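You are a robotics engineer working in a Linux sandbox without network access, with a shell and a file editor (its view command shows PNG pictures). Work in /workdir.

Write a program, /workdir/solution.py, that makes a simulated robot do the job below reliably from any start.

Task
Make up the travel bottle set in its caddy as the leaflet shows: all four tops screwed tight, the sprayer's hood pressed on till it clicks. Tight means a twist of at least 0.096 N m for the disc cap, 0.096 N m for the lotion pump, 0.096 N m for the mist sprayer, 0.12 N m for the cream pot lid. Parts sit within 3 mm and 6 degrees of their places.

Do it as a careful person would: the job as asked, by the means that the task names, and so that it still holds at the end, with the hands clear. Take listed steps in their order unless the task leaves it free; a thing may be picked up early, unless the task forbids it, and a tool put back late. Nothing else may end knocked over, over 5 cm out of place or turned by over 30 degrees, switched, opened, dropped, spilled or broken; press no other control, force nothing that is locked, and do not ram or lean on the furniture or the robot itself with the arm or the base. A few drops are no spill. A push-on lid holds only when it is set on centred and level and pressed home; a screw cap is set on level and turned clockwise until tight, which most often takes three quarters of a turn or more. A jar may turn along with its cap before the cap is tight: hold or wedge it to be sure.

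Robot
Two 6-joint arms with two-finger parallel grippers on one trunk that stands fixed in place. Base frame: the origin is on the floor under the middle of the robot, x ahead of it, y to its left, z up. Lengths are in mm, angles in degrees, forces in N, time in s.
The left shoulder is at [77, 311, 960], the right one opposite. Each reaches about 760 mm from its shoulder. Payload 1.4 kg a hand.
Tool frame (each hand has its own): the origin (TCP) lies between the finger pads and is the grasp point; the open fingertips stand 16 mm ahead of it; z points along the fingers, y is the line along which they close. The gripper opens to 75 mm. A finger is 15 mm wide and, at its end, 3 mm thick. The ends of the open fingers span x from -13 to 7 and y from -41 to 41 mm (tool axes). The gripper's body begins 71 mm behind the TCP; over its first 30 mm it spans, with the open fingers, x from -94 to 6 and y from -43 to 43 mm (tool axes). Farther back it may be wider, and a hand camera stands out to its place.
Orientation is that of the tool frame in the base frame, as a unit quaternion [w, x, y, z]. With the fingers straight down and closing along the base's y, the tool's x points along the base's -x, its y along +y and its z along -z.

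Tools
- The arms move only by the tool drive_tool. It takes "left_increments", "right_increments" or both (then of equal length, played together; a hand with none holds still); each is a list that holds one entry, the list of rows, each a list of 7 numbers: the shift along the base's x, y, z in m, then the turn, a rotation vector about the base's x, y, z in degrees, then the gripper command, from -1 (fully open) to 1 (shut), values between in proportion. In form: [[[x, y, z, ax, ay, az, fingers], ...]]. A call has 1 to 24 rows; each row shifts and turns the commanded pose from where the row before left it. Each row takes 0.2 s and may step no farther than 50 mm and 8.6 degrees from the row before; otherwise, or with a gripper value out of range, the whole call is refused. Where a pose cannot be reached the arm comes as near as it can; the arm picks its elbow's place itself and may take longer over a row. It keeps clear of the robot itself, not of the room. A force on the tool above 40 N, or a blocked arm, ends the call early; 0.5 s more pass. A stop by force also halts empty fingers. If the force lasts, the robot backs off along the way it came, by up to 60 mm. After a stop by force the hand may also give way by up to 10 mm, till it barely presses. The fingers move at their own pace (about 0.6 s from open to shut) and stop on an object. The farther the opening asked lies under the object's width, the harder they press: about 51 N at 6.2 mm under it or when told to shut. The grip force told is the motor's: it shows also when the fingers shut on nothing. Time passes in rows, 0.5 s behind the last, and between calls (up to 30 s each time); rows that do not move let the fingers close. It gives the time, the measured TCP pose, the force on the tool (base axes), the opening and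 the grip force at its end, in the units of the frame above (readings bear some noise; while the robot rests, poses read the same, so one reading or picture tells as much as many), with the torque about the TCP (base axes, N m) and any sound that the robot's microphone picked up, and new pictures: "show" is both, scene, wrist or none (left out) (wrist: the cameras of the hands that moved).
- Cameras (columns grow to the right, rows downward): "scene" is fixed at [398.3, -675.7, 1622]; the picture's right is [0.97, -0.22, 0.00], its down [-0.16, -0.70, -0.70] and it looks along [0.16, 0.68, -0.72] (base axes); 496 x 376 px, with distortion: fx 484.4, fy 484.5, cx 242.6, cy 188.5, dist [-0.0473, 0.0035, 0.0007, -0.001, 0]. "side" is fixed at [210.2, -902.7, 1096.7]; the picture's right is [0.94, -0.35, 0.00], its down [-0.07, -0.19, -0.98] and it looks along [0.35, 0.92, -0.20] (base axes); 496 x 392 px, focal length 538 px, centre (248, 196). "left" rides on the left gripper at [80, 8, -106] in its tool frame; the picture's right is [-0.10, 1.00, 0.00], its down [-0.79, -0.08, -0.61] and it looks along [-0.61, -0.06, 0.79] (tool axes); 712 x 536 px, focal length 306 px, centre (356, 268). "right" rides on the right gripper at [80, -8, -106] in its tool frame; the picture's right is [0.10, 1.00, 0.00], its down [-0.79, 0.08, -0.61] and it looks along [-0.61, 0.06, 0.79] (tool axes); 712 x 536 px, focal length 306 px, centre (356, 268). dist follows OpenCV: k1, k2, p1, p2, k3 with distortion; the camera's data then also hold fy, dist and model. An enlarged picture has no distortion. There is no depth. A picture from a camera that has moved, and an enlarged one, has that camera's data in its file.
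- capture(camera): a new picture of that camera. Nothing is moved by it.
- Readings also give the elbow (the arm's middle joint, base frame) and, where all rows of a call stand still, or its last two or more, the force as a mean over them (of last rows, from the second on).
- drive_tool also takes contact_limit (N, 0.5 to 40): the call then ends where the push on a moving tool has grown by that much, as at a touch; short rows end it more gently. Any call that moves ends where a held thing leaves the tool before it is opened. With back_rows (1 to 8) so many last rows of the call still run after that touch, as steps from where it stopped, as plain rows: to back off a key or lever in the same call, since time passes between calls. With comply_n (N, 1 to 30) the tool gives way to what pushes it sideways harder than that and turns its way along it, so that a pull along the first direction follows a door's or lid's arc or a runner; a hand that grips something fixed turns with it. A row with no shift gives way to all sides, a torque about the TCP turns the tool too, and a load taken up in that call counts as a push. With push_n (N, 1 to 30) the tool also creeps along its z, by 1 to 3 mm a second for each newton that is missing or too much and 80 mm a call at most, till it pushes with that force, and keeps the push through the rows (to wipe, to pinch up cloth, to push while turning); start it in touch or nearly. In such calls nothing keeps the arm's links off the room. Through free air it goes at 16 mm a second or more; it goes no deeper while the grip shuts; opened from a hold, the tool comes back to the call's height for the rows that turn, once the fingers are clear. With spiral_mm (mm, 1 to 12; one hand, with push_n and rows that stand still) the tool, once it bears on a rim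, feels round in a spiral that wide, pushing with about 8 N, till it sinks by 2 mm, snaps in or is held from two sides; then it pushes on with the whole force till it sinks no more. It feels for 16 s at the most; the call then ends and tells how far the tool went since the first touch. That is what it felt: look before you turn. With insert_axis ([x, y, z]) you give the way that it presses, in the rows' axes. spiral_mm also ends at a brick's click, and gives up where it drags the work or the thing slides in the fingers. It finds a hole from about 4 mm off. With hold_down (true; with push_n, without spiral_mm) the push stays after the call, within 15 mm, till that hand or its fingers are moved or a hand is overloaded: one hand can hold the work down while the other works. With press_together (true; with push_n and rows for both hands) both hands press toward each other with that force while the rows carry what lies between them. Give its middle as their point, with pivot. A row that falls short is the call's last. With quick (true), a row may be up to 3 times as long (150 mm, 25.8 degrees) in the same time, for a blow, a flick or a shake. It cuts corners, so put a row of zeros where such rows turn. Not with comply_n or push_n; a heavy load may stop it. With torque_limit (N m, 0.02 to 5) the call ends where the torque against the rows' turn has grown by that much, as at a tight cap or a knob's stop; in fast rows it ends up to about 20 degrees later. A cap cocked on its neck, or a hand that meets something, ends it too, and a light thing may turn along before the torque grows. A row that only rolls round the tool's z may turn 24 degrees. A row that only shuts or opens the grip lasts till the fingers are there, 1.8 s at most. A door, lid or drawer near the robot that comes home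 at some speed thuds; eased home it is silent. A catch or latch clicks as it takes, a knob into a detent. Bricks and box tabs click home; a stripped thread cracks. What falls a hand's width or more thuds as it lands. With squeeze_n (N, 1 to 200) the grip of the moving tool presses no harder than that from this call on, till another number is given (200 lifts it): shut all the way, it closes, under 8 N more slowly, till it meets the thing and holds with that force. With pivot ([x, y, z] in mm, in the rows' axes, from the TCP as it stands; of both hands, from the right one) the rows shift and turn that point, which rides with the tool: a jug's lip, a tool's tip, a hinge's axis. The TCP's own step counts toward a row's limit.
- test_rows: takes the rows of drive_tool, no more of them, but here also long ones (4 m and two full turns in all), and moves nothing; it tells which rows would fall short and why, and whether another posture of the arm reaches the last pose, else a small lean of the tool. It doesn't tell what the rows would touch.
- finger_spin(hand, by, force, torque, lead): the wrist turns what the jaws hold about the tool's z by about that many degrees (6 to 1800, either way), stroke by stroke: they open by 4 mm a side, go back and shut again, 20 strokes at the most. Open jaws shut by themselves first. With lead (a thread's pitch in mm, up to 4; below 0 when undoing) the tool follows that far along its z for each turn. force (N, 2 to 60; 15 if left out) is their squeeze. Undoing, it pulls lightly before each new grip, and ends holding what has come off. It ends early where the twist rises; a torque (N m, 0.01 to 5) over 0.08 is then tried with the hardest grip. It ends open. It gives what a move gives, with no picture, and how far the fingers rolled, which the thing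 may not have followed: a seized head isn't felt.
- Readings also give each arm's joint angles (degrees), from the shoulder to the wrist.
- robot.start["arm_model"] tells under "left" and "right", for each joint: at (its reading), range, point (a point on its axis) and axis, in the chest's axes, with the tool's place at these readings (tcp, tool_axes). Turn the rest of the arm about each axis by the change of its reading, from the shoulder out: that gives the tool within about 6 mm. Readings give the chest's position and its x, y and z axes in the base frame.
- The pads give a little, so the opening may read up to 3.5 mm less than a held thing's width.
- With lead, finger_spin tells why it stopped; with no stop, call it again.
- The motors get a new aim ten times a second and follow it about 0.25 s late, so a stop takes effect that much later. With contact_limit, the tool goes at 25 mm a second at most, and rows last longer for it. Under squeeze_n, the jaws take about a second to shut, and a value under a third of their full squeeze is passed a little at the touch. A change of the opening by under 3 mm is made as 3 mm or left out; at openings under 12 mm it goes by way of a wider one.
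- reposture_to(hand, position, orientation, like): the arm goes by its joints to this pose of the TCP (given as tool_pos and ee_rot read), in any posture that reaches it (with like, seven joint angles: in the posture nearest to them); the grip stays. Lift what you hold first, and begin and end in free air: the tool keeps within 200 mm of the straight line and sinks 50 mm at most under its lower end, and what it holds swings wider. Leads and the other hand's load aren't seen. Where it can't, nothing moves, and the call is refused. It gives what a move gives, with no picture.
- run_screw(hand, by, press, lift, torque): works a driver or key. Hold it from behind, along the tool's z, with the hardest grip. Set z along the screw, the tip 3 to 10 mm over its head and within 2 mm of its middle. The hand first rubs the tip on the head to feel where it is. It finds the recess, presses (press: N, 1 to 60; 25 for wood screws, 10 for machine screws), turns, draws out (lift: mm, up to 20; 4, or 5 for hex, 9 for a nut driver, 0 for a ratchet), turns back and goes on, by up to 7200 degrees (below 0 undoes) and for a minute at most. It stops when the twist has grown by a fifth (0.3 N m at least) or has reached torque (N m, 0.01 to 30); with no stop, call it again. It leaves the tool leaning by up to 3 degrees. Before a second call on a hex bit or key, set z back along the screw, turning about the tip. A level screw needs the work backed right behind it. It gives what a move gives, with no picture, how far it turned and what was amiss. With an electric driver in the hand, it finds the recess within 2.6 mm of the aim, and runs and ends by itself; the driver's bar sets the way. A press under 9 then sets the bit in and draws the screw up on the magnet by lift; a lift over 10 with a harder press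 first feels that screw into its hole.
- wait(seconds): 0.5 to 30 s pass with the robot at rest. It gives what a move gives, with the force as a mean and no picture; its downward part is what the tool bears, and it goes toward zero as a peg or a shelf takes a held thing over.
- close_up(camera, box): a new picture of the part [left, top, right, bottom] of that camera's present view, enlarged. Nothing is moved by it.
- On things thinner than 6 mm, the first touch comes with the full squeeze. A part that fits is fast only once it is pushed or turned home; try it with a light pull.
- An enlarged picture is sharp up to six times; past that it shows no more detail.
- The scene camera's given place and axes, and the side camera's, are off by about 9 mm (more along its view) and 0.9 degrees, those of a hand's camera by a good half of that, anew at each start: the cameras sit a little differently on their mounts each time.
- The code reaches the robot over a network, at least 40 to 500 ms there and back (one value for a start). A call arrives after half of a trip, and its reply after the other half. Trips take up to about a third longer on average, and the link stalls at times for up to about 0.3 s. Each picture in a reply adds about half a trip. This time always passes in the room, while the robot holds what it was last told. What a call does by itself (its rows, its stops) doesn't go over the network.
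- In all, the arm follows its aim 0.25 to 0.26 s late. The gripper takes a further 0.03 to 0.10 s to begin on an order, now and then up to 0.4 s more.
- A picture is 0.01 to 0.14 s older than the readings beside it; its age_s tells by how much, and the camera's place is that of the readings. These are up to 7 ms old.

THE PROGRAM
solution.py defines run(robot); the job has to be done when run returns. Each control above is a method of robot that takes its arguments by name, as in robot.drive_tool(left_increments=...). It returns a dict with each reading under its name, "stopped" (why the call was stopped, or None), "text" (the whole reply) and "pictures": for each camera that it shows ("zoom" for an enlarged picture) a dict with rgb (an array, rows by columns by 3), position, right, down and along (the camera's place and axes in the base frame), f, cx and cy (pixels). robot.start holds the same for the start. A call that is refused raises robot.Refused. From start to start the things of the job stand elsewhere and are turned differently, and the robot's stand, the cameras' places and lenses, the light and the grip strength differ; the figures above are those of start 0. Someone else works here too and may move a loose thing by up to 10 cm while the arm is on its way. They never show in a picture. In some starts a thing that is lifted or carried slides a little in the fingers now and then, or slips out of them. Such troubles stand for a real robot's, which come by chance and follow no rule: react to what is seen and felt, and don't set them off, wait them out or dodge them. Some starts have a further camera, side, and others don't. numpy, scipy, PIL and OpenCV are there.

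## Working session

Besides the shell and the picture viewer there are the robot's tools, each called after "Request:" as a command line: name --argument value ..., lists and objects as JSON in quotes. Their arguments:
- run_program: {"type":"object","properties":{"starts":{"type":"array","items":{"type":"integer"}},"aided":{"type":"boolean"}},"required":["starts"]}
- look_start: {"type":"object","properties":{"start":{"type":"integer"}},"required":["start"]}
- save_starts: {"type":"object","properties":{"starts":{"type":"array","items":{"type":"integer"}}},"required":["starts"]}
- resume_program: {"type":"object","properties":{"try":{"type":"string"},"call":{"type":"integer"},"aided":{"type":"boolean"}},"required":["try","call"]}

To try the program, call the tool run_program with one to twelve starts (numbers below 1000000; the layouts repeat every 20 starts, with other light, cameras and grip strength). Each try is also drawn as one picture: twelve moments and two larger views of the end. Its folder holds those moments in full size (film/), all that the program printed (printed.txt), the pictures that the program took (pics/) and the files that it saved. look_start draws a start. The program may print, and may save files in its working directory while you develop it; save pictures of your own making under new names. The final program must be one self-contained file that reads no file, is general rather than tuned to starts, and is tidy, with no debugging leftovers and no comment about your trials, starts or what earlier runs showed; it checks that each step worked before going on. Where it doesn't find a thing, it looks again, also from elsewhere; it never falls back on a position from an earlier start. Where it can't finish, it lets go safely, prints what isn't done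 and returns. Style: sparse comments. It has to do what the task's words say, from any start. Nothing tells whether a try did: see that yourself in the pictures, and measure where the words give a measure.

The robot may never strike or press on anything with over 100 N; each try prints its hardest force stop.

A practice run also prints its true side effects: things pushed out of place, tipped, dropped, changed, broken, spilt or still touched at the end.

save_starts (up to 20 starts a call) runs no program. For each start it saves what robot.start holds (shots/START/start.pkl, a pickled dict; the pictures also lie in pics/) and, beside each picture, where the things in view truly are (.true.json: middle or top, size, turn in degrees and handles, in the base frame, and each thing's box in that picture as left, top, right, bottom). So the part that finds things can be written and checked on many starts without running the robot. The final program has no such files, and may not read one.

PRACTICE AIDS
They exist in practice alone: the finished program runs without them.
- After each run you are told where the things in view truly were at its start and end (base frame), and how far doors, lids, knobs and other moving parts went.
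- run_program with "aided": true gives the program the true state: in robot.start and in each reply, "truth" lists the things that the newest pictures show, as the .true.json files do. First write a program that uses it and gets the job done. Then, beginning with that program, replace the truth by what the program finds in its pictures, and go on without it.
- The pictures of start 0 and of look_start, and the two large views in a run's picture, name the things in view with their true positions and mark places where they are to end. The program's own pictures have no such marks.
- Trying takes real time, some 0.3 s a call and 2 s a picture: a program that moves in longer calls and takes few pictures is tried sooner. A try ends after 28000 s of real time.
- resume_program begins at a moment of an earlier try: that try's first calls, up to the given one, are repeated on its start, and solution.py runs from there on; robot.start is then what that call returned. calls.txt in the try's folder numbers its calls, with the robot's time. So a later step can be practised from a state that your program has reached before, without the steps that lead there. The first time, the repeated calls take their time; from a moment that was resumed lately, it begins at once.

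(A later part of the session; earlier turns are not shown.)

```bash
cd /workdir && cat src/e_scene.py src/f_motion.py
```

```text
# ---------------------------------------------------------------- finding things

class Scene:
    """The robot and what it knows of the things."""

    def __init__(self, robot):
        self.robot = robot
        self.left, self.right = self.arms = Arm(robot, 'left'), Arm(robot, 'right')
        self.things = [
            Thing('board', board_shape(), 180), Thing('caddy', caddy_shape(), 360), Thing('block', block_shape(), 180),
            *(Thing(colour, bottle_shape(colour), 90) for colour in ('green', 'orange', 'blue')),
            Thing('pot', pot_shape(), 90), Thing('disc', disc_shape()),
            Thing('lid', lid_shape()), Thing('hood', hood_shape()),
            Thing('sprayer', sprayer_shape()), Thing('pump', pump_shape(), 360)]
        self.named = {t.name: t for t in self.things}
        self.board, self.caddy, self.block = self.things[:3]

    def look(self, arm, *things):
        """Takes a picture and fits the scene to it. The things named may have shifted a little."""
        view, expected = View(arm, arm.picture(), self.things), arm.T
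        for thing in self.things:
            if thing.rest is not None:
                thing.local = thing.rest
        before, doubt = view.state(), arm.terms_cov.copy()
        for again in (False, True):
            view.balance()
            spread = np.sqrt(np.diag(arm.covariance()))
            if spread[:3].max() > 1.3 or spread[3:].max() > 0.35:
                view.aim(3 if spread[:3].max() > 10 or again else 1)
                view.balance()
            covariance = view.fit(expected, things)
            for thing in things:
                if thing.support > 40 and thing.match < 0.7:
                    fitted, least = view.state(), max(thing.match + 0.1, 0.68)
                    view.snap(thing)
                    other = view.fit(expected, things)
                    if thing.match > least:
                        covariance = other
                    else:
                        view.restore(fitted)
            if view.match() > (0.65 if again else 0.55):
                for thing, (local, _, _) in zip(self.things, before[1]):
                    if thing.match < 0.5:
                        thing.local = local
                arm.learn(expected, covariance)
                return view
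            say('      poor look %.2f' % view.match())
            if not again:
                ratings = view.state()[1]
                arm.loosen(1.0, 6)
            view.restore((expected, [(was[0], *rating[1:]) for was, rating in zip(before[1], ratings)]))
        arm.terms_cov = doubt
        return view

    def find_board(self):
        """Finds the grey board on the wooden table in the overhead picture. Gives whether it was found."""
        picture = Picture(self.robot.capture(camera='scene')['pictures']['scene'])
        hue = cv2.GaussianBlur(picture.tones[..., :2], (0, 0), 1.5) - WHITE[:2]
        grey = np.exp(-(hue ** 2).sum(2) / 0.04) - np.exp(-((hue - (0.27, -0.45)) ** 2).sum(2) / 0.08)

        def score(draws, out):
            nudges = np.c_[draws[:, :3], 0 * draws[:, :2], draws[:, 3]]
            total = 0
            for side in (-1, 1):
                pixels = picture.project(picture.given, scatter(rim(side * out, 30), np.zeros(3), nudges))[0]
                total = total - side * (grey[picture.index(pixels)] * picture.inside(pixels)).mean(1) / 2
            return total
        places = grid(range(380, 780, 20), range(-400, 401, 20), range(660, 860, 40), range(-40, 41, 5))
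        best = places[np.concatenate([score(part, 20) for part in np.array_split(places, 20)]).argmax()]
        best = best + seek(lambda d: score(best + d, 12) + score(best + d, 5), (15, 15, 25, 3))[0]
        say('board', best, score(best[None], 10))
        if score(best[None], 10)[0] < 0.35:
            return False
        self.board.put(upright(best[:3], best[3]), None, FIXED)
        return True

    def ground(self, places):
        """The height of the board, or of the table beside it, under the places."""
        on = (np.abs(apply(inv(self.board.T), places)[..., :2]) < BOARD[:2]).all(-1)
        return self.board.place[2] - BOARD[2] * ~on

    def search(self, views, thing):
        """Searches the views for the thing, standing anywhere. Gives whether it was found."""
        if thing.name in TUBED:
            places = apply(self.block.T, grid((0,), range(-60, 61, 2), (BLOCK_HEIGHT,)))
        else:
            step = 10 if thing in (self.caddy, self.block) else 6
            places = apply(self.board.T, grid(range(-190, 191, step), range(-330, 331, step), (0,)))
            places[:, 2] = self.ground(places)
        for other in self.things[3:]:
            if other is not thing and other.known:
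                places = places[np.linalg.norm(places - other.place, axis=1) > 20]
        reach = {'caddy': 60, 'block': 60, 'pump': 0}.get(thing.name, thing.period / 2)
        yaws = yaw_of(self.board.T) + (np.arange(-reach, reach, 10 if reach == 60 else 30) if reach else np.zeros(1))
        rates, best = [view.evidence(thing, 200) for view in views], (-1, None)
        for yaw in yaws:
            turns = np.tile(rot(UP * yaw), (len(places), 1, 1))
            gain = sum(rate(places, turns)[0] for rate in rates)
            if gain.max() > best[0]:
                best = gain.max(), upright(places[gain.argmax()], yaw)
        say('   search', thing.name, '%.2f' % best[0], apply(inv(self.board.T), best[1][:3, 3]) + (575, 25, 0))
        if best[0] < 0.4:
            return False
        thing.put(best[1], *((self.block, STANDING, TUBE) if thing.name in TUBED else ()))
        clearest = views[np.argmax([rate(best[1][None, :3, 3], best[1][None, :3, :3])[0][0] for rate in rates])]
        clearest.snap(thing, 2.5)
        return True

    def find_nozzle(self, views):
        """Turns the pump about its axis to where it suits the views best."""
        pump = self.named['pump']
        T, rates, scores = pump.T, [view.evidence(pump, 2000) for view in views], []
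        for yaw in range(0, 360, 8):
            pump.move(T @ upright((0, 0, 0), yaw))
            score = sum(rate(pump.place[None], pump.T[None, :3, :3])[0, 0] for rate in rates)
            for view in views:
                P, tangents, _, _ = view.edges([pump])
                if len(P):
                    score += view.edge_merit(P, tangents, pump.place)(np.zeros((1, 6)))[0] * len(P) / 20
            scores.append((score, pump.T))
        pump.move(max(scores, key=first)[1])

    def find_mount(self, arm):
        """Finds where the camera sits on the hand, from the outline of the fingers. Gives whether they were seen."""
        eye = Eye(arm.name, arm.mount, 6, 0.35)
        for opening in (75, 0):
            arm.fingers(opening)
            picture, expected = Picture(self.robot.capture(camera=arm.name)['pictures'][arm.name]), eye.T
            if opening:
                P = grid((6,), range(-75, 76, 2), range(-45, 40, 2))
                hand = [(np.eye(4), solid) for solid in hand_solids(opening)]
                inside, near = (hidden(eye.T[:3, 3], P, hand, margin) for margin in (-0.1, -9))
                P, sides = P[near], np.where(inside[near], 1 / inside.sum(), -1 / (near & ~inside).sum())
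                dark = -np.clip(picture.tones[..., 2], 3.9, 4.6)

                def score(shifts):
                    return dark[picture.index(picture.project(eye.T, P - shifts[:, None])[0])] @ sides
                eye.T = shifted(eye.T, seek(score, (7, 7, 7))[0])
            fingers = Thing('fingers', finger_shape(opening))
            fingers.put(np.eye(4), None, FIXED)
            eye.learn(expected, View(eye, picture, [fingers]).fit(expected, [fingers], (7, 5, 4, 3, 2, 2)))
            say('fingers', arm.name, opening, '%.2f' % fingers.match, eye.T[:3, 3])
            if fingers.match < 0.7:
                return False
        arm.mount, arm.given_mount = eye.T, inv(arm.reading) @ picture.given
        return True


# ---------------------------------------------------------------- moving among the things

PAD_CORNER = np.array([6.7, 0.0, 16.0])
# Where a hand looks at the board from: x, y, z, heading and tilt.
LOOKOUTS = (((-165, 130, 230, -20, 12), (-60, 150, 200, -20, 18), (-130, 60, 190, 5, 30)),
            ((-190, 20, 220, 0, 20), (-110, 240, 200, -45, 25), (-20, 70, 200, -15, 40)))


def grip_pose(place, heading, tilt, height, past):
    """The tool's pose with the pads' lowest corner so high over a place, and so far past it."""
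    R = hand_turn(heading, tilt)
    return pose(place + height * UP + past * rot(UP * heading)[:, 0] - R @ PAD_CORNER, R)


def ahead(T):
    """The level direction in which a hand points."""
    return rot(UP * heading_of(T))[:, 0]


class Mover(Scene):

    def extent(self, arm, T, opening=None, load=True):
        """Points all over the hand, and over what it holds, at a pose."""
        P = arm.points(opening)
        if arm.held and load:
            tube = grid((0,), (0,), range(-int(TUBE) * (arm.held.name in TUBED), 1, 6))
            P = np.vstack([P, apply(arm.held.local, np.vstack([arm.held.shape.spots, arm.held.shape.corners, tube]))])
        return apply(T, P)

    def clearance(self, arm, T, opening=None, load=True):
        """The least gap between the hand, with what it holds, and anything else."""
        P = self.extent(arm, T, opening, load)
        least = min(40.0, P[:, 2].min() - self.board.place[2] + BOARD[2])
        for thing in self.things:
            if thing.known and arm not in thing.line():
                Q = apply(inv(thing.T), P)
                Q = Q[((Q > thing.shape.corners.min(0) - least) & (Q < thing.shape.corners.max(0) + least)).all(1)]
                if len(Q):
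                    least = min([least] + [solid.distance(Q).min() for solid in thing.shape.solids])
        return least

    def ease(self, arm, poses, opening):
        """How comfortably the hand, without its load, takes these poses; below 0 it cannot."""
        ease = 10.0
        for T in poses:
            ease = min(ease, arm.room(T) - 3)
            if ease >= 0:
                ease = min(ease, 3 * (self.clearance(arm, T, opening, load=False) - 2))
            if ease < 0:
                break
        return ease

    def access(self, arm, T, opening):
        """How comfortably the open hand gets to a pose and away, and the pose that it comes from."""
        ease, back = self.ease(arm, [T], opening), -ahead(T)
        stands = [shifted(T, shift) for shift in (-55 * T[:3, 2], 45 * UP + 20 * back, 55 * back + 15 * UP, 55 * UP)]
        best = (-99, stands[0])
        for k, stand in enumerate(stands):
            if ease - k / 2 > best[0]:
                way = self.ease(arm, between(T, stand, 12), opening)
                best = max(best, (min(ease, way) - k / 2, stand), key=first)
        return best

    def raised(self, arm, T, height):
        """The pose moved up, and back as far as the reach asks, till hand and load are so high over the board."""
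        lift = max(0.0, self.board.place[2] + height - self.extent(arm, T)[:, 2].min())
        poses = [shifted(T, lift * UP - back * ahead(T)) for back in range(0, 121, 20)]
        return next((pose_ for pose_ in poses if arm.room(pose_) > 0), poses[-1])

    def route(self, arm, goal, straight):
        """The lowest clear way to the goal: straight if that is allowed, or up, across and down."""
        start = arm.T
        lifts = [None] * straight + [0, 15, 30, 50, 75, 100, 130]
        for margin in (14, 7):
            ends = [(min(margin, self.clearance(arm, T) - 1.5), T[:3, 3]) for T in (start, goal)]
            for lift, back in product(lifts, (0, 40, 90)):
                stops = [start, goal]
                if lift is not None:
                    z = max(start[2, 3], goal[2, 3]) + lift
                    stops[1:1] = [shifted(T, (z - T[2, 3]) * UP - back * ahead(T)) for T in stops]
                path = [T for a, b in zip(stops, stops[1:]) if norm(gap(a, b)) > 1 for T in between(a, b)]
                needs = [min([margin] + [least + 0.15 * norm(T[:3, 3] - end) for least, end in ends]) for T in path]
                if all(self.clearance(arm, T) >= need and arm.room(T) > -3 for T, need in zip(path, needs)):
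                    return path
        raise Trouble(f'no clear way for the {arm.name} arm')

    def travel(self, arm, goal, straight=True):
        path = self.route(arm, goal, straight)
        if path:
            arm.glide(path)

    def park(self, arm):
        goal = pose(arm.shoulder + (310, 70 * arm.sign, 20), hand_turn(0, 60))
        if norm(gap(goal, arm.T)) > 40:
            self.travel(arm, goal, straight=False)

    def make_way(self, arm):
        self.park(self.right if arm is self.left else self.left)

    def calibrate(self):
        """Finds each camera's seat on its hand, and the board."""
        stands = ((330, 60, 30, 70), (270, 130, 60, 85), (330, 0, 70, 50))

        def go(arm, x, y, z, tilt):
            arm.glide(between(arm.T, pose(arm.shoulder + (x, y * arm.sign, z), hand_turn(0, tilt)), 30, 6))
        for arm in self.arms:
            if not any(go(arm, *stand) or self.find_mount(arm) for stand in stands):
                raise Trouble(f"the {arm.name} hand's fingers were not seen")
        for stand in stands[1:] + stands[:1]:
            if self.find_board():
                return
            for arm in self.arms:
                go(arm, *stand)
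        raise Trouble('the board was not found')

    def overview(self, lookouts):
        """Views of the whole board, by both hands."""
        views = []
        for arm in sorted(self.arms, key=lambda arm: abs(arm.T[1, 3])):
            self.make_way(arm)
            for x, y, z, heading, tilt in lookouts:
                place = apply(self.board.T, (x, y * arm.sign, z))
                self.travel(arm, self.raised(arm, pose(place, hand_turn(heading * arm.sign, tilt)), 150), False)
                views.append(self.look(arm).freeze())
        return views

    def review(self, views):
        """Forgets the things that the views do not show where they are taken to be."""
        totals = {thing: np.zeros(4) for thing in views[0].things[1:]}
        for view in views:
            view.fit(view.eye.T, totals)
            for thing, total in totals.items():
                shown, share = view.share(thing)
                total += shown, shown * share, thing.support, thing.support * thing.match
        say('   review', *['%s %.2f/%.1f %.2f/%d' % (t.name, v[1] / (v[0] + .01), v[0], v[3] / (v[2] + 1), v[2]) for t, v in totals.items()])
        for thing, (shown, gain, support, hits) in totals.items():
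            colour, edges = (gain + 0.1) / (shown + 0.5), (hits + 30) / (support + 50)
            if thing.known and (edges < 0.35 if thing.rest is not None else edges + colour / 2 < 0.6):
                thing.lose()

    def survey(self):
        """Finds all things that are not where they were last seen."""
        views = []
        for lookouts in LOOKOUTS:
            views += self.overview(lookouts)
            self.review(views)
            for thing in self.things[1:]:
                if thing.local is None and (thing.name not in TUBED or self.block.known):
                    if self.search(views, thing) and thing.name == 'pump':
                        self.find_nozzle(views)
            self.review(views)
            missing = [thing.name for thing in self.things if not thing.known]
            if not missing:
                return
        raise Trouble('not found: ' + ', '.join(missing))
```

```bash
cd /workdir && cat src/g_handle.py
```

```text
# ---------------------------------------------------------------- taking, carrying and setting down

class Grip(NamedTuple):
    height: float  # of the pads' corner, over the thing's origin
    past: float  # how far that corner reaches past the thing's axis
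    width: float
    opening: float
    squeeze: float


GRIPS = {'green': Grip(42, 8, 34, 58, 30), 'orange': Grip(42, 8, 34, 58, 30), 'blue': Grip(42, 8, 34, 58, 30),
         'pot': Grip(27, 8, 42, 62, 30), 'disc': Grip(4, 2, 25.5, 46, 20), 'lid': Grip(4, 2, 42, 58, 20),
         'pump': Grip(4, 0, 26, 50, 20), 'sprayer': Grip(4, 2, 26, 46, 20), 'hood': Grip(9, 2, 26, 46, 8)}
TILTS = (50, 56, 44, 62, 38, 70, 30, 76, 20)
HEADINGS = np.arange(-112, 113, 4)


def downward(force):
    return np.array([0, 0, -force, 0, 0, 0.0])


class Spot(NamedTuple):
    """A place on a base. A thing has to come straight down to it by its depth, at a multiple of its step in yaw.

    With a drop, the thing is let go that high over the place.
    """
    base: Thing
    offset: np.ndarray
    depth: float
    step: float = 4
    drop: float = 0

    def pose(self, yaw, height=0.0):
        return self.base.T @ upright(self.offset + height * UP, yaw)


class Handler(Mover):

    def watch(self, arm, *things, least=0.45):
        """Looks, and makes sure that the things are where they are taken to be."""
        view = self.look(arm, *things)
        for thing in things:
            if thing.support > 60 and thing.match < least and view.share(thing)[1] < 0.35:
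                say('      share', thing.name, '%.2f %.2f match %.2f' % (*view.share(thing), thing.match))
                raise Trouble(f'the {thing.name} is not where it was')
        return view

    def hold_pose(self, thing, heading, tilt):
        grip = GRIPS[thing.name]
        if thing.period == 90:
            heading += wrap(yaw_of(thing.T) - heading, 90)
        return grip_pose(thing.place, heading, tilt, grip.height, grip.past)

    def closes_freely(self, thing, T):
        """Whether the fingers miss the pump's nozzle as they close."""
        if thing.name != 'pump':
            return True
        fingers = np.vstack([solid.skin(2)[0] for solid in hand_solids(26)[:4:2]])
        return thing.shape.solids[-1].distance(apply(inv(thing.T) @ T, fingers)).min() > 2

    def pick(self, arm, thing, tilt):
        """The best heading from which to take the thing at this tilt: (ease, heading)."""
        headings = wrap(yaw_of(thing.T), 90) + np.array([-90, 0, 90]) if thing.period == 90 else HEADINGS[::2]
        best, opening, rise = (-1.0, 0), GRIPS[thing.name].opening, (thing.depth + 12) * UP
        poses = [self.hold_pose(thing, heading, tilt) for heading in headings]
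        rated = [(self.ease(arm, [T, shifted(T, rise)], opening), heading, T) for heading, T in zip(headings, poses)]
        for ease, heading, T in sorted(rated, key=lambda r: abs(r[1]) / 100 - r[0]):
            if ease > best[0] + 1 and self.closes_freely(thing, T):
                best = max(best, (min(ease, self.access(arm, T, opening)[0]), heading), key=first)
        return best

    def landing(self, arm, thing, local, spot):
        """The best yaw for the thing, held like this, at the spot: (ease, yaw). Tops get room to turn clockwise."""
        opening, best, was = GRIPS[thing.name].opening, (-1.0, 0), (thing.local, thing.parent)
        thing.parent = None
        for yaw in np.arange(0, 360, spot.step):
            thing.local = spot.pose(yaw, spot.drop)
            T = thing.local @ inv(local)
            if abs(heading_of(T)) < 115:
                ease = self.ease(arm, [T, shifted(T, (max(spot.depth - spot.drop, 0) + 12) * UP)], opening)
                bonus = 0.01 * heading_of(T) if spot.base in self.things[3:] else -0.01 * abs(heading_of(T))
                if ease >= 0 and min(ease, 5) + bonus > best[0]:
                    ease = min(ease, self.access(arm, T, opening)[0])
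                    if ease >= 0:
                        best = max(best, (max(0, min(ease, 5) + bonus), yaw), key=first)
        thing.local, thing.parent = was
        return best

    def plan(self, thing, spot):
        """The arm, heading and tilt with which the thing can be taken to the spot, or None."""
        best = (-9, None)
        for tilt, arm in product(TILTS, self.arms):
            cost = abs(tilt - TILTS[0]) / 8
            ease, heading = self.pick(arm, thing, tilt) if 4 - cost > best[0] else (-1, 0)
            if ease >= 0:
                ease = min(ease, self.landing(arm, thing, inv(self.hold_pose(thing, heading, tilt)) @ thing.T, spot)[0])
            if ease >= 0:
                best = max(best, (min(ease, 4) - cost, (arm, heading, tilt)), key=first)
        return best[1]

    def free_spots(self, thing):
        """Spots on the front of the board with nothing near, the most open first."""
        others = np.vstack([apply(inv(self.board.T) @ t.T, t.shape.spots) for t in self.things[1:]
                            if t.known and thing not in t.line()])
        places = grid(range(-110, 1, 25), range(-200, 201, 25), (0,))
        room = np.array([np.linalg.norm(others[:, :2] - place[:2], axis=1).min() for place in places])
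        merit = np.minimum(room, 75) - 0.1 * np.linalg.norm(places - (-70, 25, 0), axis=1)
        return [Spot(self.board, places[k], 0, 15) for k in np.argsort(-merit) if room[k] > 45][:14]

    def relay(self, thing, spot):
        """A free spot from which the thing can be taken to the spot, and the plan for getting it there."""
        for stop in self.free_spots(thing) if thing.name not in TUBED else ():
            was = thing.local, thing.parent
            thing.local, thing.parent = stop.pose(0), None
            onward = self.plan(thing, spot)
            thing.local, thing.parent = was
            plan = onward and self.plan(thing, stop)
            if plan:
                return stop, plan
        raise Trouble(f'no way to bring the {thing.name} to its place')

    def approach(self, arm, thing, heading, tilt):
        """Brings the open fingers round the thing, looking at it on the way."""
        opening = GRIPS[thing.name].opening

        def stand():
            return self.access(arm, self.hold_pose(thing, heading, tilt), opening)[1]
        self.make_way(arm)
        arm.fingers(opening)
        above = self.raised(arm, stand(), thing.shape.corners[:, 2].max() + 10)
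        self.travel(arm, above, straight=False)
        self.watch(arm, *thing.line()[::-1], least=0.45 if thing.parent else 0.6)
        if norm(gap(stand(), arm.T)) > 12:
            self.travel(arm, stand())
            self.watch(arm, thing)
        arm.glide(between(arm.T, self.hold_pose(thing, heading, tilt), 10, 3))
        self.watch(arm, thing)
        arm.settle(self.hold_pose(thing, heading, tilt))

    def close_on(self, arm, thing, squeeze):
        """Shuts the fingers on the thing, anew if the hand has strayed meanwhile."""
        goal, grip = arm.T, GRIPS[thing.name]
        for last in (False, False, True):
            arm.fingers(0, squeeze)
            if not self.grips(arm, thing):
                raise Trouble(f'the fingers did not close on the {thing.name}')
            say('      closed', thing.name, arm.opening, gap(arm.T, goal))
            if last or norm(gap(arm.T, goal)[:3]) < 4:
                return
            self.open(arm, thing)
            arm.settle(goal)

    @staticmethod
    def grips(arm, thing):
        return -5 < arm.opening - GRIPS[thing.name].width < 3

    @staticmethod
    def open(arm, thing):
        arm.relax()
        arm.fingers(GRIPS[thing.name].opening)
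        arm.held = None

    def take(self, thing, arm, heading, tilt):
        """Grips the thing and lifts it free. The pads centre it and square it up."""
        self.approach(arm, thing, heading, tilt)
        self.close_on(arm, thing, GRIPS[thing.name].squeeze)
        if thing.parent is self.block:
            self.holes[thing] = Spot(self.block, thing.local[:3, 3], TUBE)
        local = inv(arm.T) @ thing.T
        axis = unit(local[:3, 2] * (1, 0, 1))
        level = np.c_[np.cross((0, 1, 0), axis), (0, 1, 0), axis]
        yaw = yaw_of(level.T @ local[:3, :3])
        yaw -= wrap(yaw, 90) * (thing.period == 90)
        thing.seat(arm, pose(local[:3, 3] * (1, 0, 1), level @ rot(UP * yaw)), GRIPPED)
        arm.held = thing
        arm.glide(between(arm.T, shifted(arm.T, (thing.depth + 12) * UP), 8))

    def check_hold(self, arm, *things):
        """Looks at the things and at what the hand holds. Gives whether that has slid in the fingers."""
        thing = arm.held
        if not self.grips(arm, thing):
            raise Trouble(f'the {thing.name} has slipped out of the fingers')
        view, middle = self.watch(arm, *things), pose(thing.shape.middle)
        held, best = view.state(), (thing.match + 0.1, None)
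        if thing.match > 0.8 and norm(gap(thing.local @ middle, thing.rest @ middle)) < 2:
            return False
        if thing.match > 0.8:
            best = (thing.match - 0.03, None)
        thing.slack = SLIPPED
        for turn in (None, 0, 18, -18):
            if best[1] is None or best[0] < 0.85:
                if turn is not None:
                    thing.local = turn_about(np.zeros(3), (0, turn, 0)) @ thing.rest
                    view.snap(thing, 1.3)
                view.fit(arm.T, ())
                say('      hold', thing.name, turn, 'match %.2f -> %.2f' % (held[1][self.things.index(thing)][1], thing.match), gap(thing.local @ middle, thing.rest @ middle))
                if thing.match > max(best[0], 0.68) and thing.support > 40:
                    best = (thing.match, thing.local)
                view.restore(held)
        thing.slack = GRIPPED
        if best[1] is None or norm(gap(best[1] @ middle, thing.rest @ middle)) < 2.5:
            return False
        say('SLID', thing.name, gap(best[1] @ middle, thing.rest @ middle))
        thing.seat(arm, best[1], GRIPPED)
        return True

    def sink(self, arm, goal, force, lowest=-9):
        """Lowers the hand through goal(height) till it bears the force, and eases off. Gives the height reached."""
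        def height():
            return arm.T[2, 3] - goal(0)[2, 3]
        aim, push = height(), 0
        while push < force and height() > lowest:
            before = height()
            if push or before - aim > 4:
                aim, push = before, max(push + 1.5, 3)
            else:
                aim -= 4
            if arm.follow([goal(aim)], [downward(push)]):
                raise Trouble(f'the {arm.name} arm was stopped on its way down')
            say('      sink %.1f aim %.1f' % (height(), aim), gap(arm.T, goal(height())), push)
            if push and before - height() > 2.5:
                aim, push = height(), 0
        arm.relax()
        return height()

    def deliver(self, arm, spot):
        """Lowers the held thing onto the spot. Gives False where it cannot get there as it is held."""
        thing = arm.held
        bases = [t for t in spot.base.line()[::-1] if t is not self.board]
        aims = [0, 0, 2, -2, 3.5, -3.5]  # a camera is least sure along its view, so later tries differ along it

        def goal(height):
            T = spot.pose(yaw, height) @ inv(thing.local)
            return shifted(T, aims[0] * ahead(T))

        def stays_at(height):
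            if norm(gap(goal(height), arm.T)) > 15:
                self.travel(arm, goal(height))
            else:
                arm.settle(goal(height), tries=2)
            return not self.check_hold(arm, *bases)
        for _ in range(10):
            ease, yaw = self.landing(arm, thing, thing.local, spot)
            if ease < 0:
                return False
            top = max(spot.depth, spot.drop)
            if not (stays_at(top + 12) and stays_at(top + 5)):
                continue
            arm.settle(goal(top + 3))
            height = 0
            if spot.depth > 40:
                height = self.sink(arm, goal, 1, spot.depth - 10)
                if height < spot.depth - 10:
                    arm.glide(between(arm.T, goal(max(spot.drop, 22)), 6))
                    if spot.drop == 0 and self.check_hold(arm, *bases):
                        arm.glide(between(arm.T, shifted(arm.T, (spot.depth - 10) * UP), 8))
                        continue
                    arm.settle(goal(max(spot.drop, 18)))
                    height = 0
            if not height and spot.drop:
                arm.settle(goal(spot.drop))
            elif not height:
                height = self.sink(arm, goal, 4)
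            say('   landed', thing.name, '%.1f' % height, aims[0])
            if not self.grips(arm, thing):
                raise Trouble(f'the {thing.name} has slipped out of the fingers')
            if height < 3.2:
                return True
            arm.glide(between(arm.T, shifted(arm.T, (spot.depth + 10 - height) * UP), 8))
            aims.append(aims.pop(0))
        raise Trouble(f'the {thing.name} does not go down into its place')

    def withdraw(self, arm):
        arm.glide(between(arm.T, self.access(arm, arm.T, arm.opening)[1], 10))

    def set_down(self, arm, *stops):
        """Stands the held thing on the board, or in its hole in the block, to be gripped anew."""
        thing = arm.held
        spots = [self.holes[thing]] if thing.name in TUBED else [*stops, *self.free_spots(thing)]
        drops = (0, 8, 18, 30) if thing.name in TUBED else (0, 4, 8)
        spot = next((spot for drop in drops for spot in spots if self.deliver(arm, spot._replace(drop=drop))), None)
        if spot is None:
            raise Trouble(f'no place to set the {thing.name} down')
        self.open(arm, thing)
        yaw = yaw_of(thing.T)
        if thing.name in TUBED:
            thing.put(upright(spot.pose(0)[:3, 3], yaw), self.block, STANDING, TUBE)
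        else:
            thing.put(upright((*thing.place[:2], self.board.place[2]), yaw))
        self.withdraw(arm)
        self.watch(arm, thing)

    def bring(self, thing, spot):
        """Takes the thing, unless a hand has it, and lowers it onto the spot. Gives the arm, which still holds it."""
        for _ in range(6):
            arm, stop = thing.parent, spot
            if arm not in self.arms:
                plan = self.plan(thing, spot)
                if not plan:
                    stop, plan = self.relay(thing, spot)
                arm = plan[0]
                say('PLAN', thing.name, arm.name, plan[1:], stop.base.name, stop.offset)
                self.take(thing, *plan)
                self.check_hold(arm)
            self.make_way(arm)
            if stop is spot and self.deliver(arm, spot):
                thing.depth = spot.depth
                return arm
            self.set_down(arm, *[stop] * (stop is not spot))
        raise Trouble(f'the {thing.name} could not be brought to its place')

    def retreat(self, arm):
        """Gets the hand, with what it still holds, up and out from among the things."""
        if arm.held and not self.grips(arm, arm.held):
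            say('DROPPED', arm.held.name)
            arm.held.lose()
            arm.held = None
        arm.relax()
        if arm.held:
            lifts = [shifted(arm.T, lift * UP) for lift in range(0, 81, 10)]
            arm.glide(between(arm.T, next((T for T in lifts if self.clearance(arm, T) > 8), lifts[-1]), 8))
        elif self.clearance(arm, arm.T) < 15:
            if arm.grip == 0 and arm.opening > 5:
                arm.fingers(arm.opening + 18)
            self.withdraw(arm)
        self.travel(arm, self.raised(arm, arm.T, 130), straight=False)
```

```bash
cd /workdir && cat src/h_job.py tools/dev.py tools/full.py tools/build.sh tools/sm.sh tools/cmd.py tools/rep.py
```

```text
# ---------------------------------------------------------------- the job

class Thread(NamedTuple):
    flask: str
    start: float  # the top's height on the flask when it is set on
    depth: float
    tilt: float  # of the hand that turns it
    tight: float  # N m


THREADS = {'disc': Thread('green', 82.8, 6, 50, 0.096), 'pump': Thread('orange', 82.8, 6 + TUBE, 60, 0.096),
           'sprayer': Thread('blue', 82.8, 6 + TUBE, 50, 0.096), 'lid': Thread('pot', 45, 6, 50, 0.12)}
PITCH = 3.0
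HOOD_SET, HOOD_HOME = 18.4, 17.4  # heights on the sprayer
STEPS = ('green', 'orange', 'blue', 'pot', 'disc', 'pump', 'sprayer', 'hood', 'lid')


class Job(Handler):

    def __init__(self, robot):
        super().__init__(robot)
        self.holes, self.done = {}, set()

    def seat(self, thing):
        """Puts a bottle or the pot into its pocket."""
        y, _, top = POCKETS[thing.name]
        if thing.parent is not self.caddy:
            spot = Spot(self.caddy, np.array([0, y, CADDY_FLOOR]), top - CADDY_FLOOR, 90)
            arm = self.bring(thing, spot)
            self.open(arm, thing)
            thing.seat(self.caddy, upright(spot.offset), SEATED)
            self.withdraw(arm)
            self.watch(arm, self.caddy, thing)

    def swing(self, top):
        """The arm, the tilt and the run of headings that give the longest stroke on the top."""
        best = (0, None)
        for tilt, arm in product(TILTS[:6], self.arms):
            run = []
            for heading in HEADINGS:
                clear = self.ease(arm, [self.hold_pose(top, heading, tilt)], GRIPS[top.name].opening) > 2
                run = run + [heading] if clear else []
                best = max(best, (4 * len(run) - 2 * abs(tilt - THREADS[top.name].tilt), (arm, tilt, run)), key=first)
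        if best[0] < 8:
            raise Trouble(f'no room to turn the {top.name}')
        return best[1]

    def stroke(self, arm, top, readings):
        """Turns the held top clockwise as far as the hand has room. Gives the angle, and whether it is tight.

        The twist is read against the usual reading of earlier strokes. Twice the least twist means
        that the thread is at its end; a lesser one that lasts means that the caddy turns along.
        """
        start, axis, least = arm.T, top.parent.place, THREADS[top.name].tight
        turned, twists, tight = 0, [0, 0], False

        def goal(angle):
            return shifted(turn_about(axis, -angle * UP) @ start, -PITCH * angle / 360 * UP)
        while not tight:
            step = 2.5 if max(twists[-2:]) > 0.07 or len(twists) < 4 else 15
            angles = list(takewhile(lambda angle: self.ease(arm, [goal(angle)], GRIPS[top.name].opening) >= 0,
                                    turned + np.arange(2.5, step + 1, 2.5)))
            if not angles:
                break
            turned, path = angles[-1], [goal(angle) for angle in angles[::-2][::-1]]
            if arm.follow(path, [downward(2)] * len(path)):
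                raise Trouble(f'the {arm.name} arm was stopped while turning the {top.name}')
            twists.append(arm.twist - np.median(readings))
            if twists[-1] < 0.08:
                readings.append(arm.twist)
            lasting = min(twists[-14:]) > 0.06 and np.median(twists[-14:]) > least + 0.03
            tight = lasting or np.mean(twists[-2:]) > least + 0.11
        say('   stroke', top.name, turned, np.array(twists[2:]), 'base %.2f' % np.median(readings), arm.opening)
        self.open(arm, top)
        top.seat(top.parent, nudged(top.local, (0, 0, -PITCH * turned / 360, 0, 0, -turned)), THREADED)
        return turned, tight

    def regrip(self, top, arm, tilt, run):
        """Grips the top at the start of the swing."""
        heading = next((h for h in run[:0:-1] if self.closes_freely(top, self.hold_pose(top, h, tilt))), None)
        if heading is None:
            raise Trouble(f'no grip on the {top.name}')
        if norm(arm.T[:3, 3] - top.place) > 45:
            self.approach(arm, top, heading, tilt)
        else:
            headings = np.linspace(heading_of(arm.T), heading, 2 + int(abs(heading - heading_of(arm.T)) / 7))[1:]
            arm.glide([self.hold_pose(top, h, tilt) for h in headings])
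            self.watch(arm, self.caddy, top)
            arm.settle(self.hold_pose(top, heading, tilt))
        top.rest = upright(top.local[2, 3] * UP, yaw_of(top.local))
        say('   height %.1f' % top.local[2, 3], 'yaw %.0f' % yaw_of(top.local), 'caddy', self.caddy.place, '%.1f' % yaw_of(self.caddy.T))
        self.close_on(arm, top, 40)

    def screw(self, top):
        """Sets a top on its flask and screws it on, till a fresh grip finds it tight as well."""
        thread = THREADS[top.name]
        flask, readings, total, tight = self.named[thread.flask], [0.05] * 3, 0, False
        if top.parent is not flask:
            arm = self.bring(top, Spot(flask, thread.start * UP, thread.depth))
            save_state(self, top.name + '_on')
            top.seat(flask, upright(thread.start * UP, yaw_of(inv(flask.T) @ top.T)), THREADED)
            arm.held = None
            total = self.stroke(arm, top, readings)[0]
            self.withdraw(arm)
            self.watch(arm, *top.line()[::-1])
        arm, tilt, run = self.swing(top)
        say('SWING', arm.name, tilt, run[0], run[-1])
        for _ in range(60):
            self.regrip(top, arm, tilt, run)
            was_tight, (turned, tight) = tight, self.stroke(arm, top, readings)
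            total += turned
            if tight and was_tight or total > 1200:
                break
        self.withdraw(arm)
        self.watch(arm, *top.line()[::-1])
        say('TIGHT', top.name, tight, total, 'height %.1f' % top.local[2, 3], 'caddy', self.caddy.place, yaw_of(self.caddy.T))
        if not tight or top.local[2, 3] > thread.start - 1.5:
            raise Trouble(f'the {top.name} does not screw down')

    def cover(self, hood):
        """Sets the hood on the sprayer and presses it home."""
        sprayer = self.named['sprayer']
        if hood.parent is not sprayer:
            arm = self.bring(hood, Spot(sprayer, HOOD_SET * UP, 36.2 - HOOD_SET))
            self.open(arm, hood)
            hood.seat(sprayer, upright(HOOD_SET * UP), PERCHED)
            self.withdraw(arm)
            self.watch(arm, self.caddy, hood)
            save_state(self, 'hood_on')
        self.press(hood)

    def press(self, hood):
        """Presses on the middle of the hood with the shut fingertips, harder each time, till it clicks."""
        def goal(height, heading, tilt):
            return grip_pose(hood.place, heading, tilt, hood.shape.corners[:, 2].max() + height, 0)

        def merit(arm, heading, tilt):
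            ease = self.ease(arm, [goal(height, heading, tilt) for height in (4, 20)], 0)
            bearing = np.degrees(np.arctan2(*(hood.place - arm.shoulder)[1::-1]))
            return min(ease, 4) - tilt / 3 - abs(heading - bearing) / 5 - 100 * (ease < 1)
        arm, *stance = best = max(product(self.arms, HEADINGS, range(30, 71, 4)), key=lambda choice: merit(*choice))
        if merit(*best) < -99:
            raise Trouble('the hood is out of reach')
        say('PRESS', arm.name, stance)
        self.make_way(arm)
        arm.fingers(0, 20)
        push = np.r_[0.08 * ahead(goal(0, *stance)) - UP, 0, 0, 0]
        for force in (17, 20, 23, 26):
            self.travel(arm, goal(14, *stance))
            self.watch(arm, self.caddy, hood)
            say('   hood', hood.local[:3, 3], lean_of(hood.T))
            arm.settle(goal(4, *stance))
            touch = goal(self.sink(arm, lambda height: goal(height, *stance), 3) - 0.5, *stance)
            forces = [*np.linspace(0, force, 10)[1:], *[force] * 4, *np.linspace(force, 0, 6)[1:]]
            arm.follow([touch] * len(forces), [f * push for f in forces])
            clicked = 'snap' in arm.heard or 'click' in arm.heard
            say('   press', force, gap(arm.T, touch), arm.heard)
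            arm.glide(between(arm.T, goal(14, *stance), 8))
            if clicked:
                hood.seat(hood.parent, upright(HOOD_HOME * UP), PERCHED)
                self.withdraw(arm)
                self.watch(arm, self.caddy, hood)
                say('HOOD', hood.local[:3, 3], lean_of(hood.T))
                return
        raise Trouble('the hood does not click')

    def attempt(self, name):
        """Does a step. After a trouble it backs off, looks everything over, and goes on from what it finds."""
        step = self.seat if name in POCKETS else self.screw if name in THREADS else self.cover
        for tries_left in range(4, -1, -1):
            try:
                step(self.named[name])
                self.done.add(name)
                save_state(self, name)
                return
            except Trouble as trouble:
                say('TROUBLE', name, trouble)
                if not tries_left:
                    raise
            for arm in self.arms:
                self.retreat(arm)
            self.survey()

    def work(self):
        self.calibrate()
        self.survey()
        for name in STEPS:
            self.attempt(name)

    def stand_down(self):
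        """Sets down whatever a hand holds, and takes the hands away."""
        for arm in self.arms if self.board.known else ():
            try:
                self.retreat(arm)
                if arm.held:
                    self.set_down(arm)
                self.park(arm)
            except Trouble as trouble:
                print(f'The {arm.name} hand is not clear: {trouble}.')


def run(robot):
    job = Job(robot)
    try:
        job.work()
    except (Trouble, robot.Refused) as trouble:
        print(f'Stopped: {trouble}.')
    job.stand_down()
    undone = [name for name in STEPS if name not in job.done]
    print('Not done: ' + ', '.join(undone) + '.' if undone else 'The set is made up.')


# ================================================================ dev hooks
import pickle, time, os, traceback, sys
np.set_printoptions(precision=2, suppress=True, linewidth=220)
exec(open('/workdir/tools/draw.py').read())
LOG = open('log.txt', 'w')
def say(*a): print(*a, file=LOG, flush=True)
_print = print
def print(*a, **k):
    _print(*a, **k)
    if 'file' not in k: _print('PRINT', *a, file=LOG, flush=True)
class Spy:
    def __init__(s, robot):
        s.r, s.start, s.Refused, s.n, s.t = robot, robot.start, robot.Refused, 0, 0; s.truth = None
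        s.f = open('calls.pkl', 'wb'); s.keep('start', {}, robot.start)
    def keep(s, name, k, r):
        r = dict(r); r['pictures'] = {c: {a: b for a, b in p.items() if a != 'rgb'} for c, p in (r.get('pictures') or {}).items()}
        pickle.dump((name, k, r), s.f); s.f.flush()
    def __getattr__(s, name):
        def call(**k):
            r = getattr(s.r, name)(**k); s.n += 1; s.keep(name, k, r); s.t = r.get('time', s.t); s.truth = r.get('truth')
            extra = {a: b for a, b in r.items() if a not in s.start and a not in ('truth','stops so far','taken') and 'mean force' not in a and 'joints allow' not in a and b}
            if r.get('stopped') or (extra and name not in('capture','close_up')): say('  #%d' % s.n, name, 'stopped:', r.get('stopped'), extra)
            return r
        return call
TRUE=dict(green='green refill bottle',orange='orange refill bottle',blue='blue refill bottle',pot='pink cream pot',disc='disc cap',pump='lotion pump',sprayer='mist sprayer',hood='sprayer hood',lid='cream pot lid',caddy='bottle caddy')
_look = Scene.look
def look(self, eye, *things, **k):
    T0, before = eye.T, {t: t.T for t in self.things if t.known}; t0 = time.time()
    v = _look(self, eye, *things, **k); n = self.robot.n
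    say('#%d t=%.0f look %s innov' % (n, self.robot.t, eye.name), gap(eye.T, T0), 'all %.2f' % v.match(), ' '.join('%s:%.2f/%d%s' % (t.name, t.match, t.support, gap(t.T, before[t]).round(1) if t in things or t.parent is eye else '') for t in v.things if t.support and (t in things or t.match < .6 or t.parent is eye or t is self.board)), '%.1fs' % (time.time() - t0))
    tr=getattr(self.robot,'truth',None) or []; tr=tr['things'] if isinstance(tr,dict) else tr
    for t in v.things:
        for d in tr:
            if d['name']==TRUE.get(t.name) and (t in things or t.parent is eye):
                B=pose((575,25,748))@inv(self.board.T)@t.T; mid=t.shape.middle*(t.name not in('pump','sprayer'))+(t.name in('pump','sprayer'))*np.array([0,0,-12.])
                say('      %s est-true'%t.name,(apply(B,mid)-d['centre']).round(1),'lean %.1f/%s'%(lean_of(B),d.get('tilt')),'yaw %.0f/%s'%(yaw_of(B),d.get('yaw')),d.get('foot_top_z'))
    os.makedirs('ov', exist_ok=True)
    cv2.imwrite('ov/%03d.jpg' % n, overlay(v)[:, :, ::-1], [1, 85])
    return v
Scene.look = look
def save_state(S, tag):
    pickle.dump(dict(n=S.robot.n, things={t.name: (t.local, t.parent and t.parent.name, t.slack, t.rest, t.depth) for t in S.things},
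        arms={a.name: {k: (v if k != 'held' else v and v.name) for k, v in vars(a).items() if k not in ('robot', 'reply')} for a in S.arms},
        done=S.done, holes={t.name: h.offset for t, h in S.holes.items()}), open('state_%s.pkl' % tag, 'wb'))
    say('STATE', tag, 'call', S.robot.n)
def load_state(S, path):
    d = pickle.load(open(path, 'rb')); nodes = {**S.named, 'left': S.left, 'right': S.right, None: None}
    for k, (l, p, sl, r, dp) in d['things'].items(): t = S.named[k]; t.local, t.parent, t.slack, t.rest, t.depth = l, nodes[p], sl, r, dp
    for a in S.arms: vars(a).update(d['arms'][a.name]); a.held = nodes[a.held]
    S.done = d['done']; S.holes = {S.named[k]: Spot(S.block, o, TUBE) for k, o in d['holes'].items()}
def guarded(f):
    def run(robot):
        try: f(Spy(robot))
        except Exception: say(traceback.format_exc()); print(traceback.format_exc()[-200:])
    return run
def resume(robot,cls,run,tag,base=None):
    g={}; src=open('/workdir/tools/rep.py').read(); exec('import glob,pickle,os,cv2\n'+src[src.index('def calls'):],g)
    S=cls(g['Replay']('/workdir/runs/'+(base or run))); load_state(S,'/workdir/runs/%s/state_%s.pkl'%(run,tag)); S.robot=robot
    for a in S.arms: a.robot=robot
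    robot.n=pickle.load(open('/workdir/runs/%s/state_%s.pkl'%(run,tag),'rb'))['n']
    return S
run = guarded(run)
#!/bin/bash
# usage: build.sh [extra files...]  -> solution.py
cd /workdir; cat src/[a-h]_*.py "$@" > solution.py; python -c "import ast;ast.parse(open('solution.py').read())"
#!/bin/bash
# summary of a run: sm.sh NNN [extra regex]
for d in /workdir/runs/$1_start*; do echo "== $d $(tail -1 $d/calls.txt 2>/dev/null)"; grep -E "PRINT|TROUBLE|DROPPED|TIGHT|HOOD|stopped: [a-z]|Trouble:|Error|SLID${2:+|$2}" $d/log.txt | sed 's/np.float64//g; s/np.int64//g' | cut -c1-${W:-190}; done
import sys; sys.path.insert(0,'/workdir/tools')
from passive import *
def track(run,a):
    C=list(calls('/workdir/runs/%s/calls.pkl'%run)); cmd=rd(C[0][2],a); sh=np.array(C[0][2]['chest position'])+(60,300*(1 if a=='left' else -1),0)
    for i,(n,k,r) in enumerate(C):
        if n=='drive_tool' and a+'_increments' in k:
            for row in k[a+'_increments'][0]: cmd=nudged(cmd,np.array(row[:6])*(1000,1000,1000,1,1,1))
            yield i,cmd,rd(r,a),sh,r
            if r['stopped'] or 'out of reach' in r['text']: cmd=rd(r,a)
if __name__=='__main__':
    for i,c,m,sh,r in track(sys.argv[1],sys.argv[2]):
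        if int(sys.argv[3])<=i<=int(sys.argv[4]): print(i,gap(c,m),'cmd',posture(sh,c)[0].round(1),'lag',(posture(sh,c)[0]-posture(sh,m)[0]).round(1),r[sys.argv[2]+'_contact_force'])
"""offline helpers: from rep import *"""
import glob,pickle,os,sys,time
for _f in sorted(glob.glob('/workdir/src/[a-h]_*.py')): exec(compile(open(_f).read(),_f,'exec'))
exec(open('/workdir/tools/draw.py').read())
np.set_printoptions(precision=2, suppress=True, linewidth=220)
def calls(p):
    f=open(p,'rb')
    while 1:
        try: yield pickle.load(f)
        except EOFError: return
class Replay:
    Refused=RuntimeError
    def __init__(s,run):
        s.run=run; s.C=list(calls(run+'/calls.pkl')); s.n=0; s.t=0; s.files={}; seen={}
        for i,(name,k,r) in enumerate(s.C):
            for c in r['pictures']:
                fs=sorted(glob.glob('%s/pics/*_%s*.png'%(run,c)),key=lambda f:int(os.path.basename(f).split('_')[0])); s.files[i,c]=fs[seen.get(c,0)] if seen.get(c,0)<len(fs) else None; seen[c]=seen.get(c,0)+1
        s.start=s.get(0)
    def get(s,i):
        r=dict(s.C[i][2]); r['pictures']={c:dict(p,rgb=cv2.imread(s.files[i,c])[:,:,::-1].copy()) for c,p in r['pictures'].items()}; return r
    def __getattr__(s,name):
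        def call(**k):
            s.n+=1; assert s.C[s.n][0]==name,(s.n,name,s.C[s.n][0]); return s.get(s.n)
        return call
```

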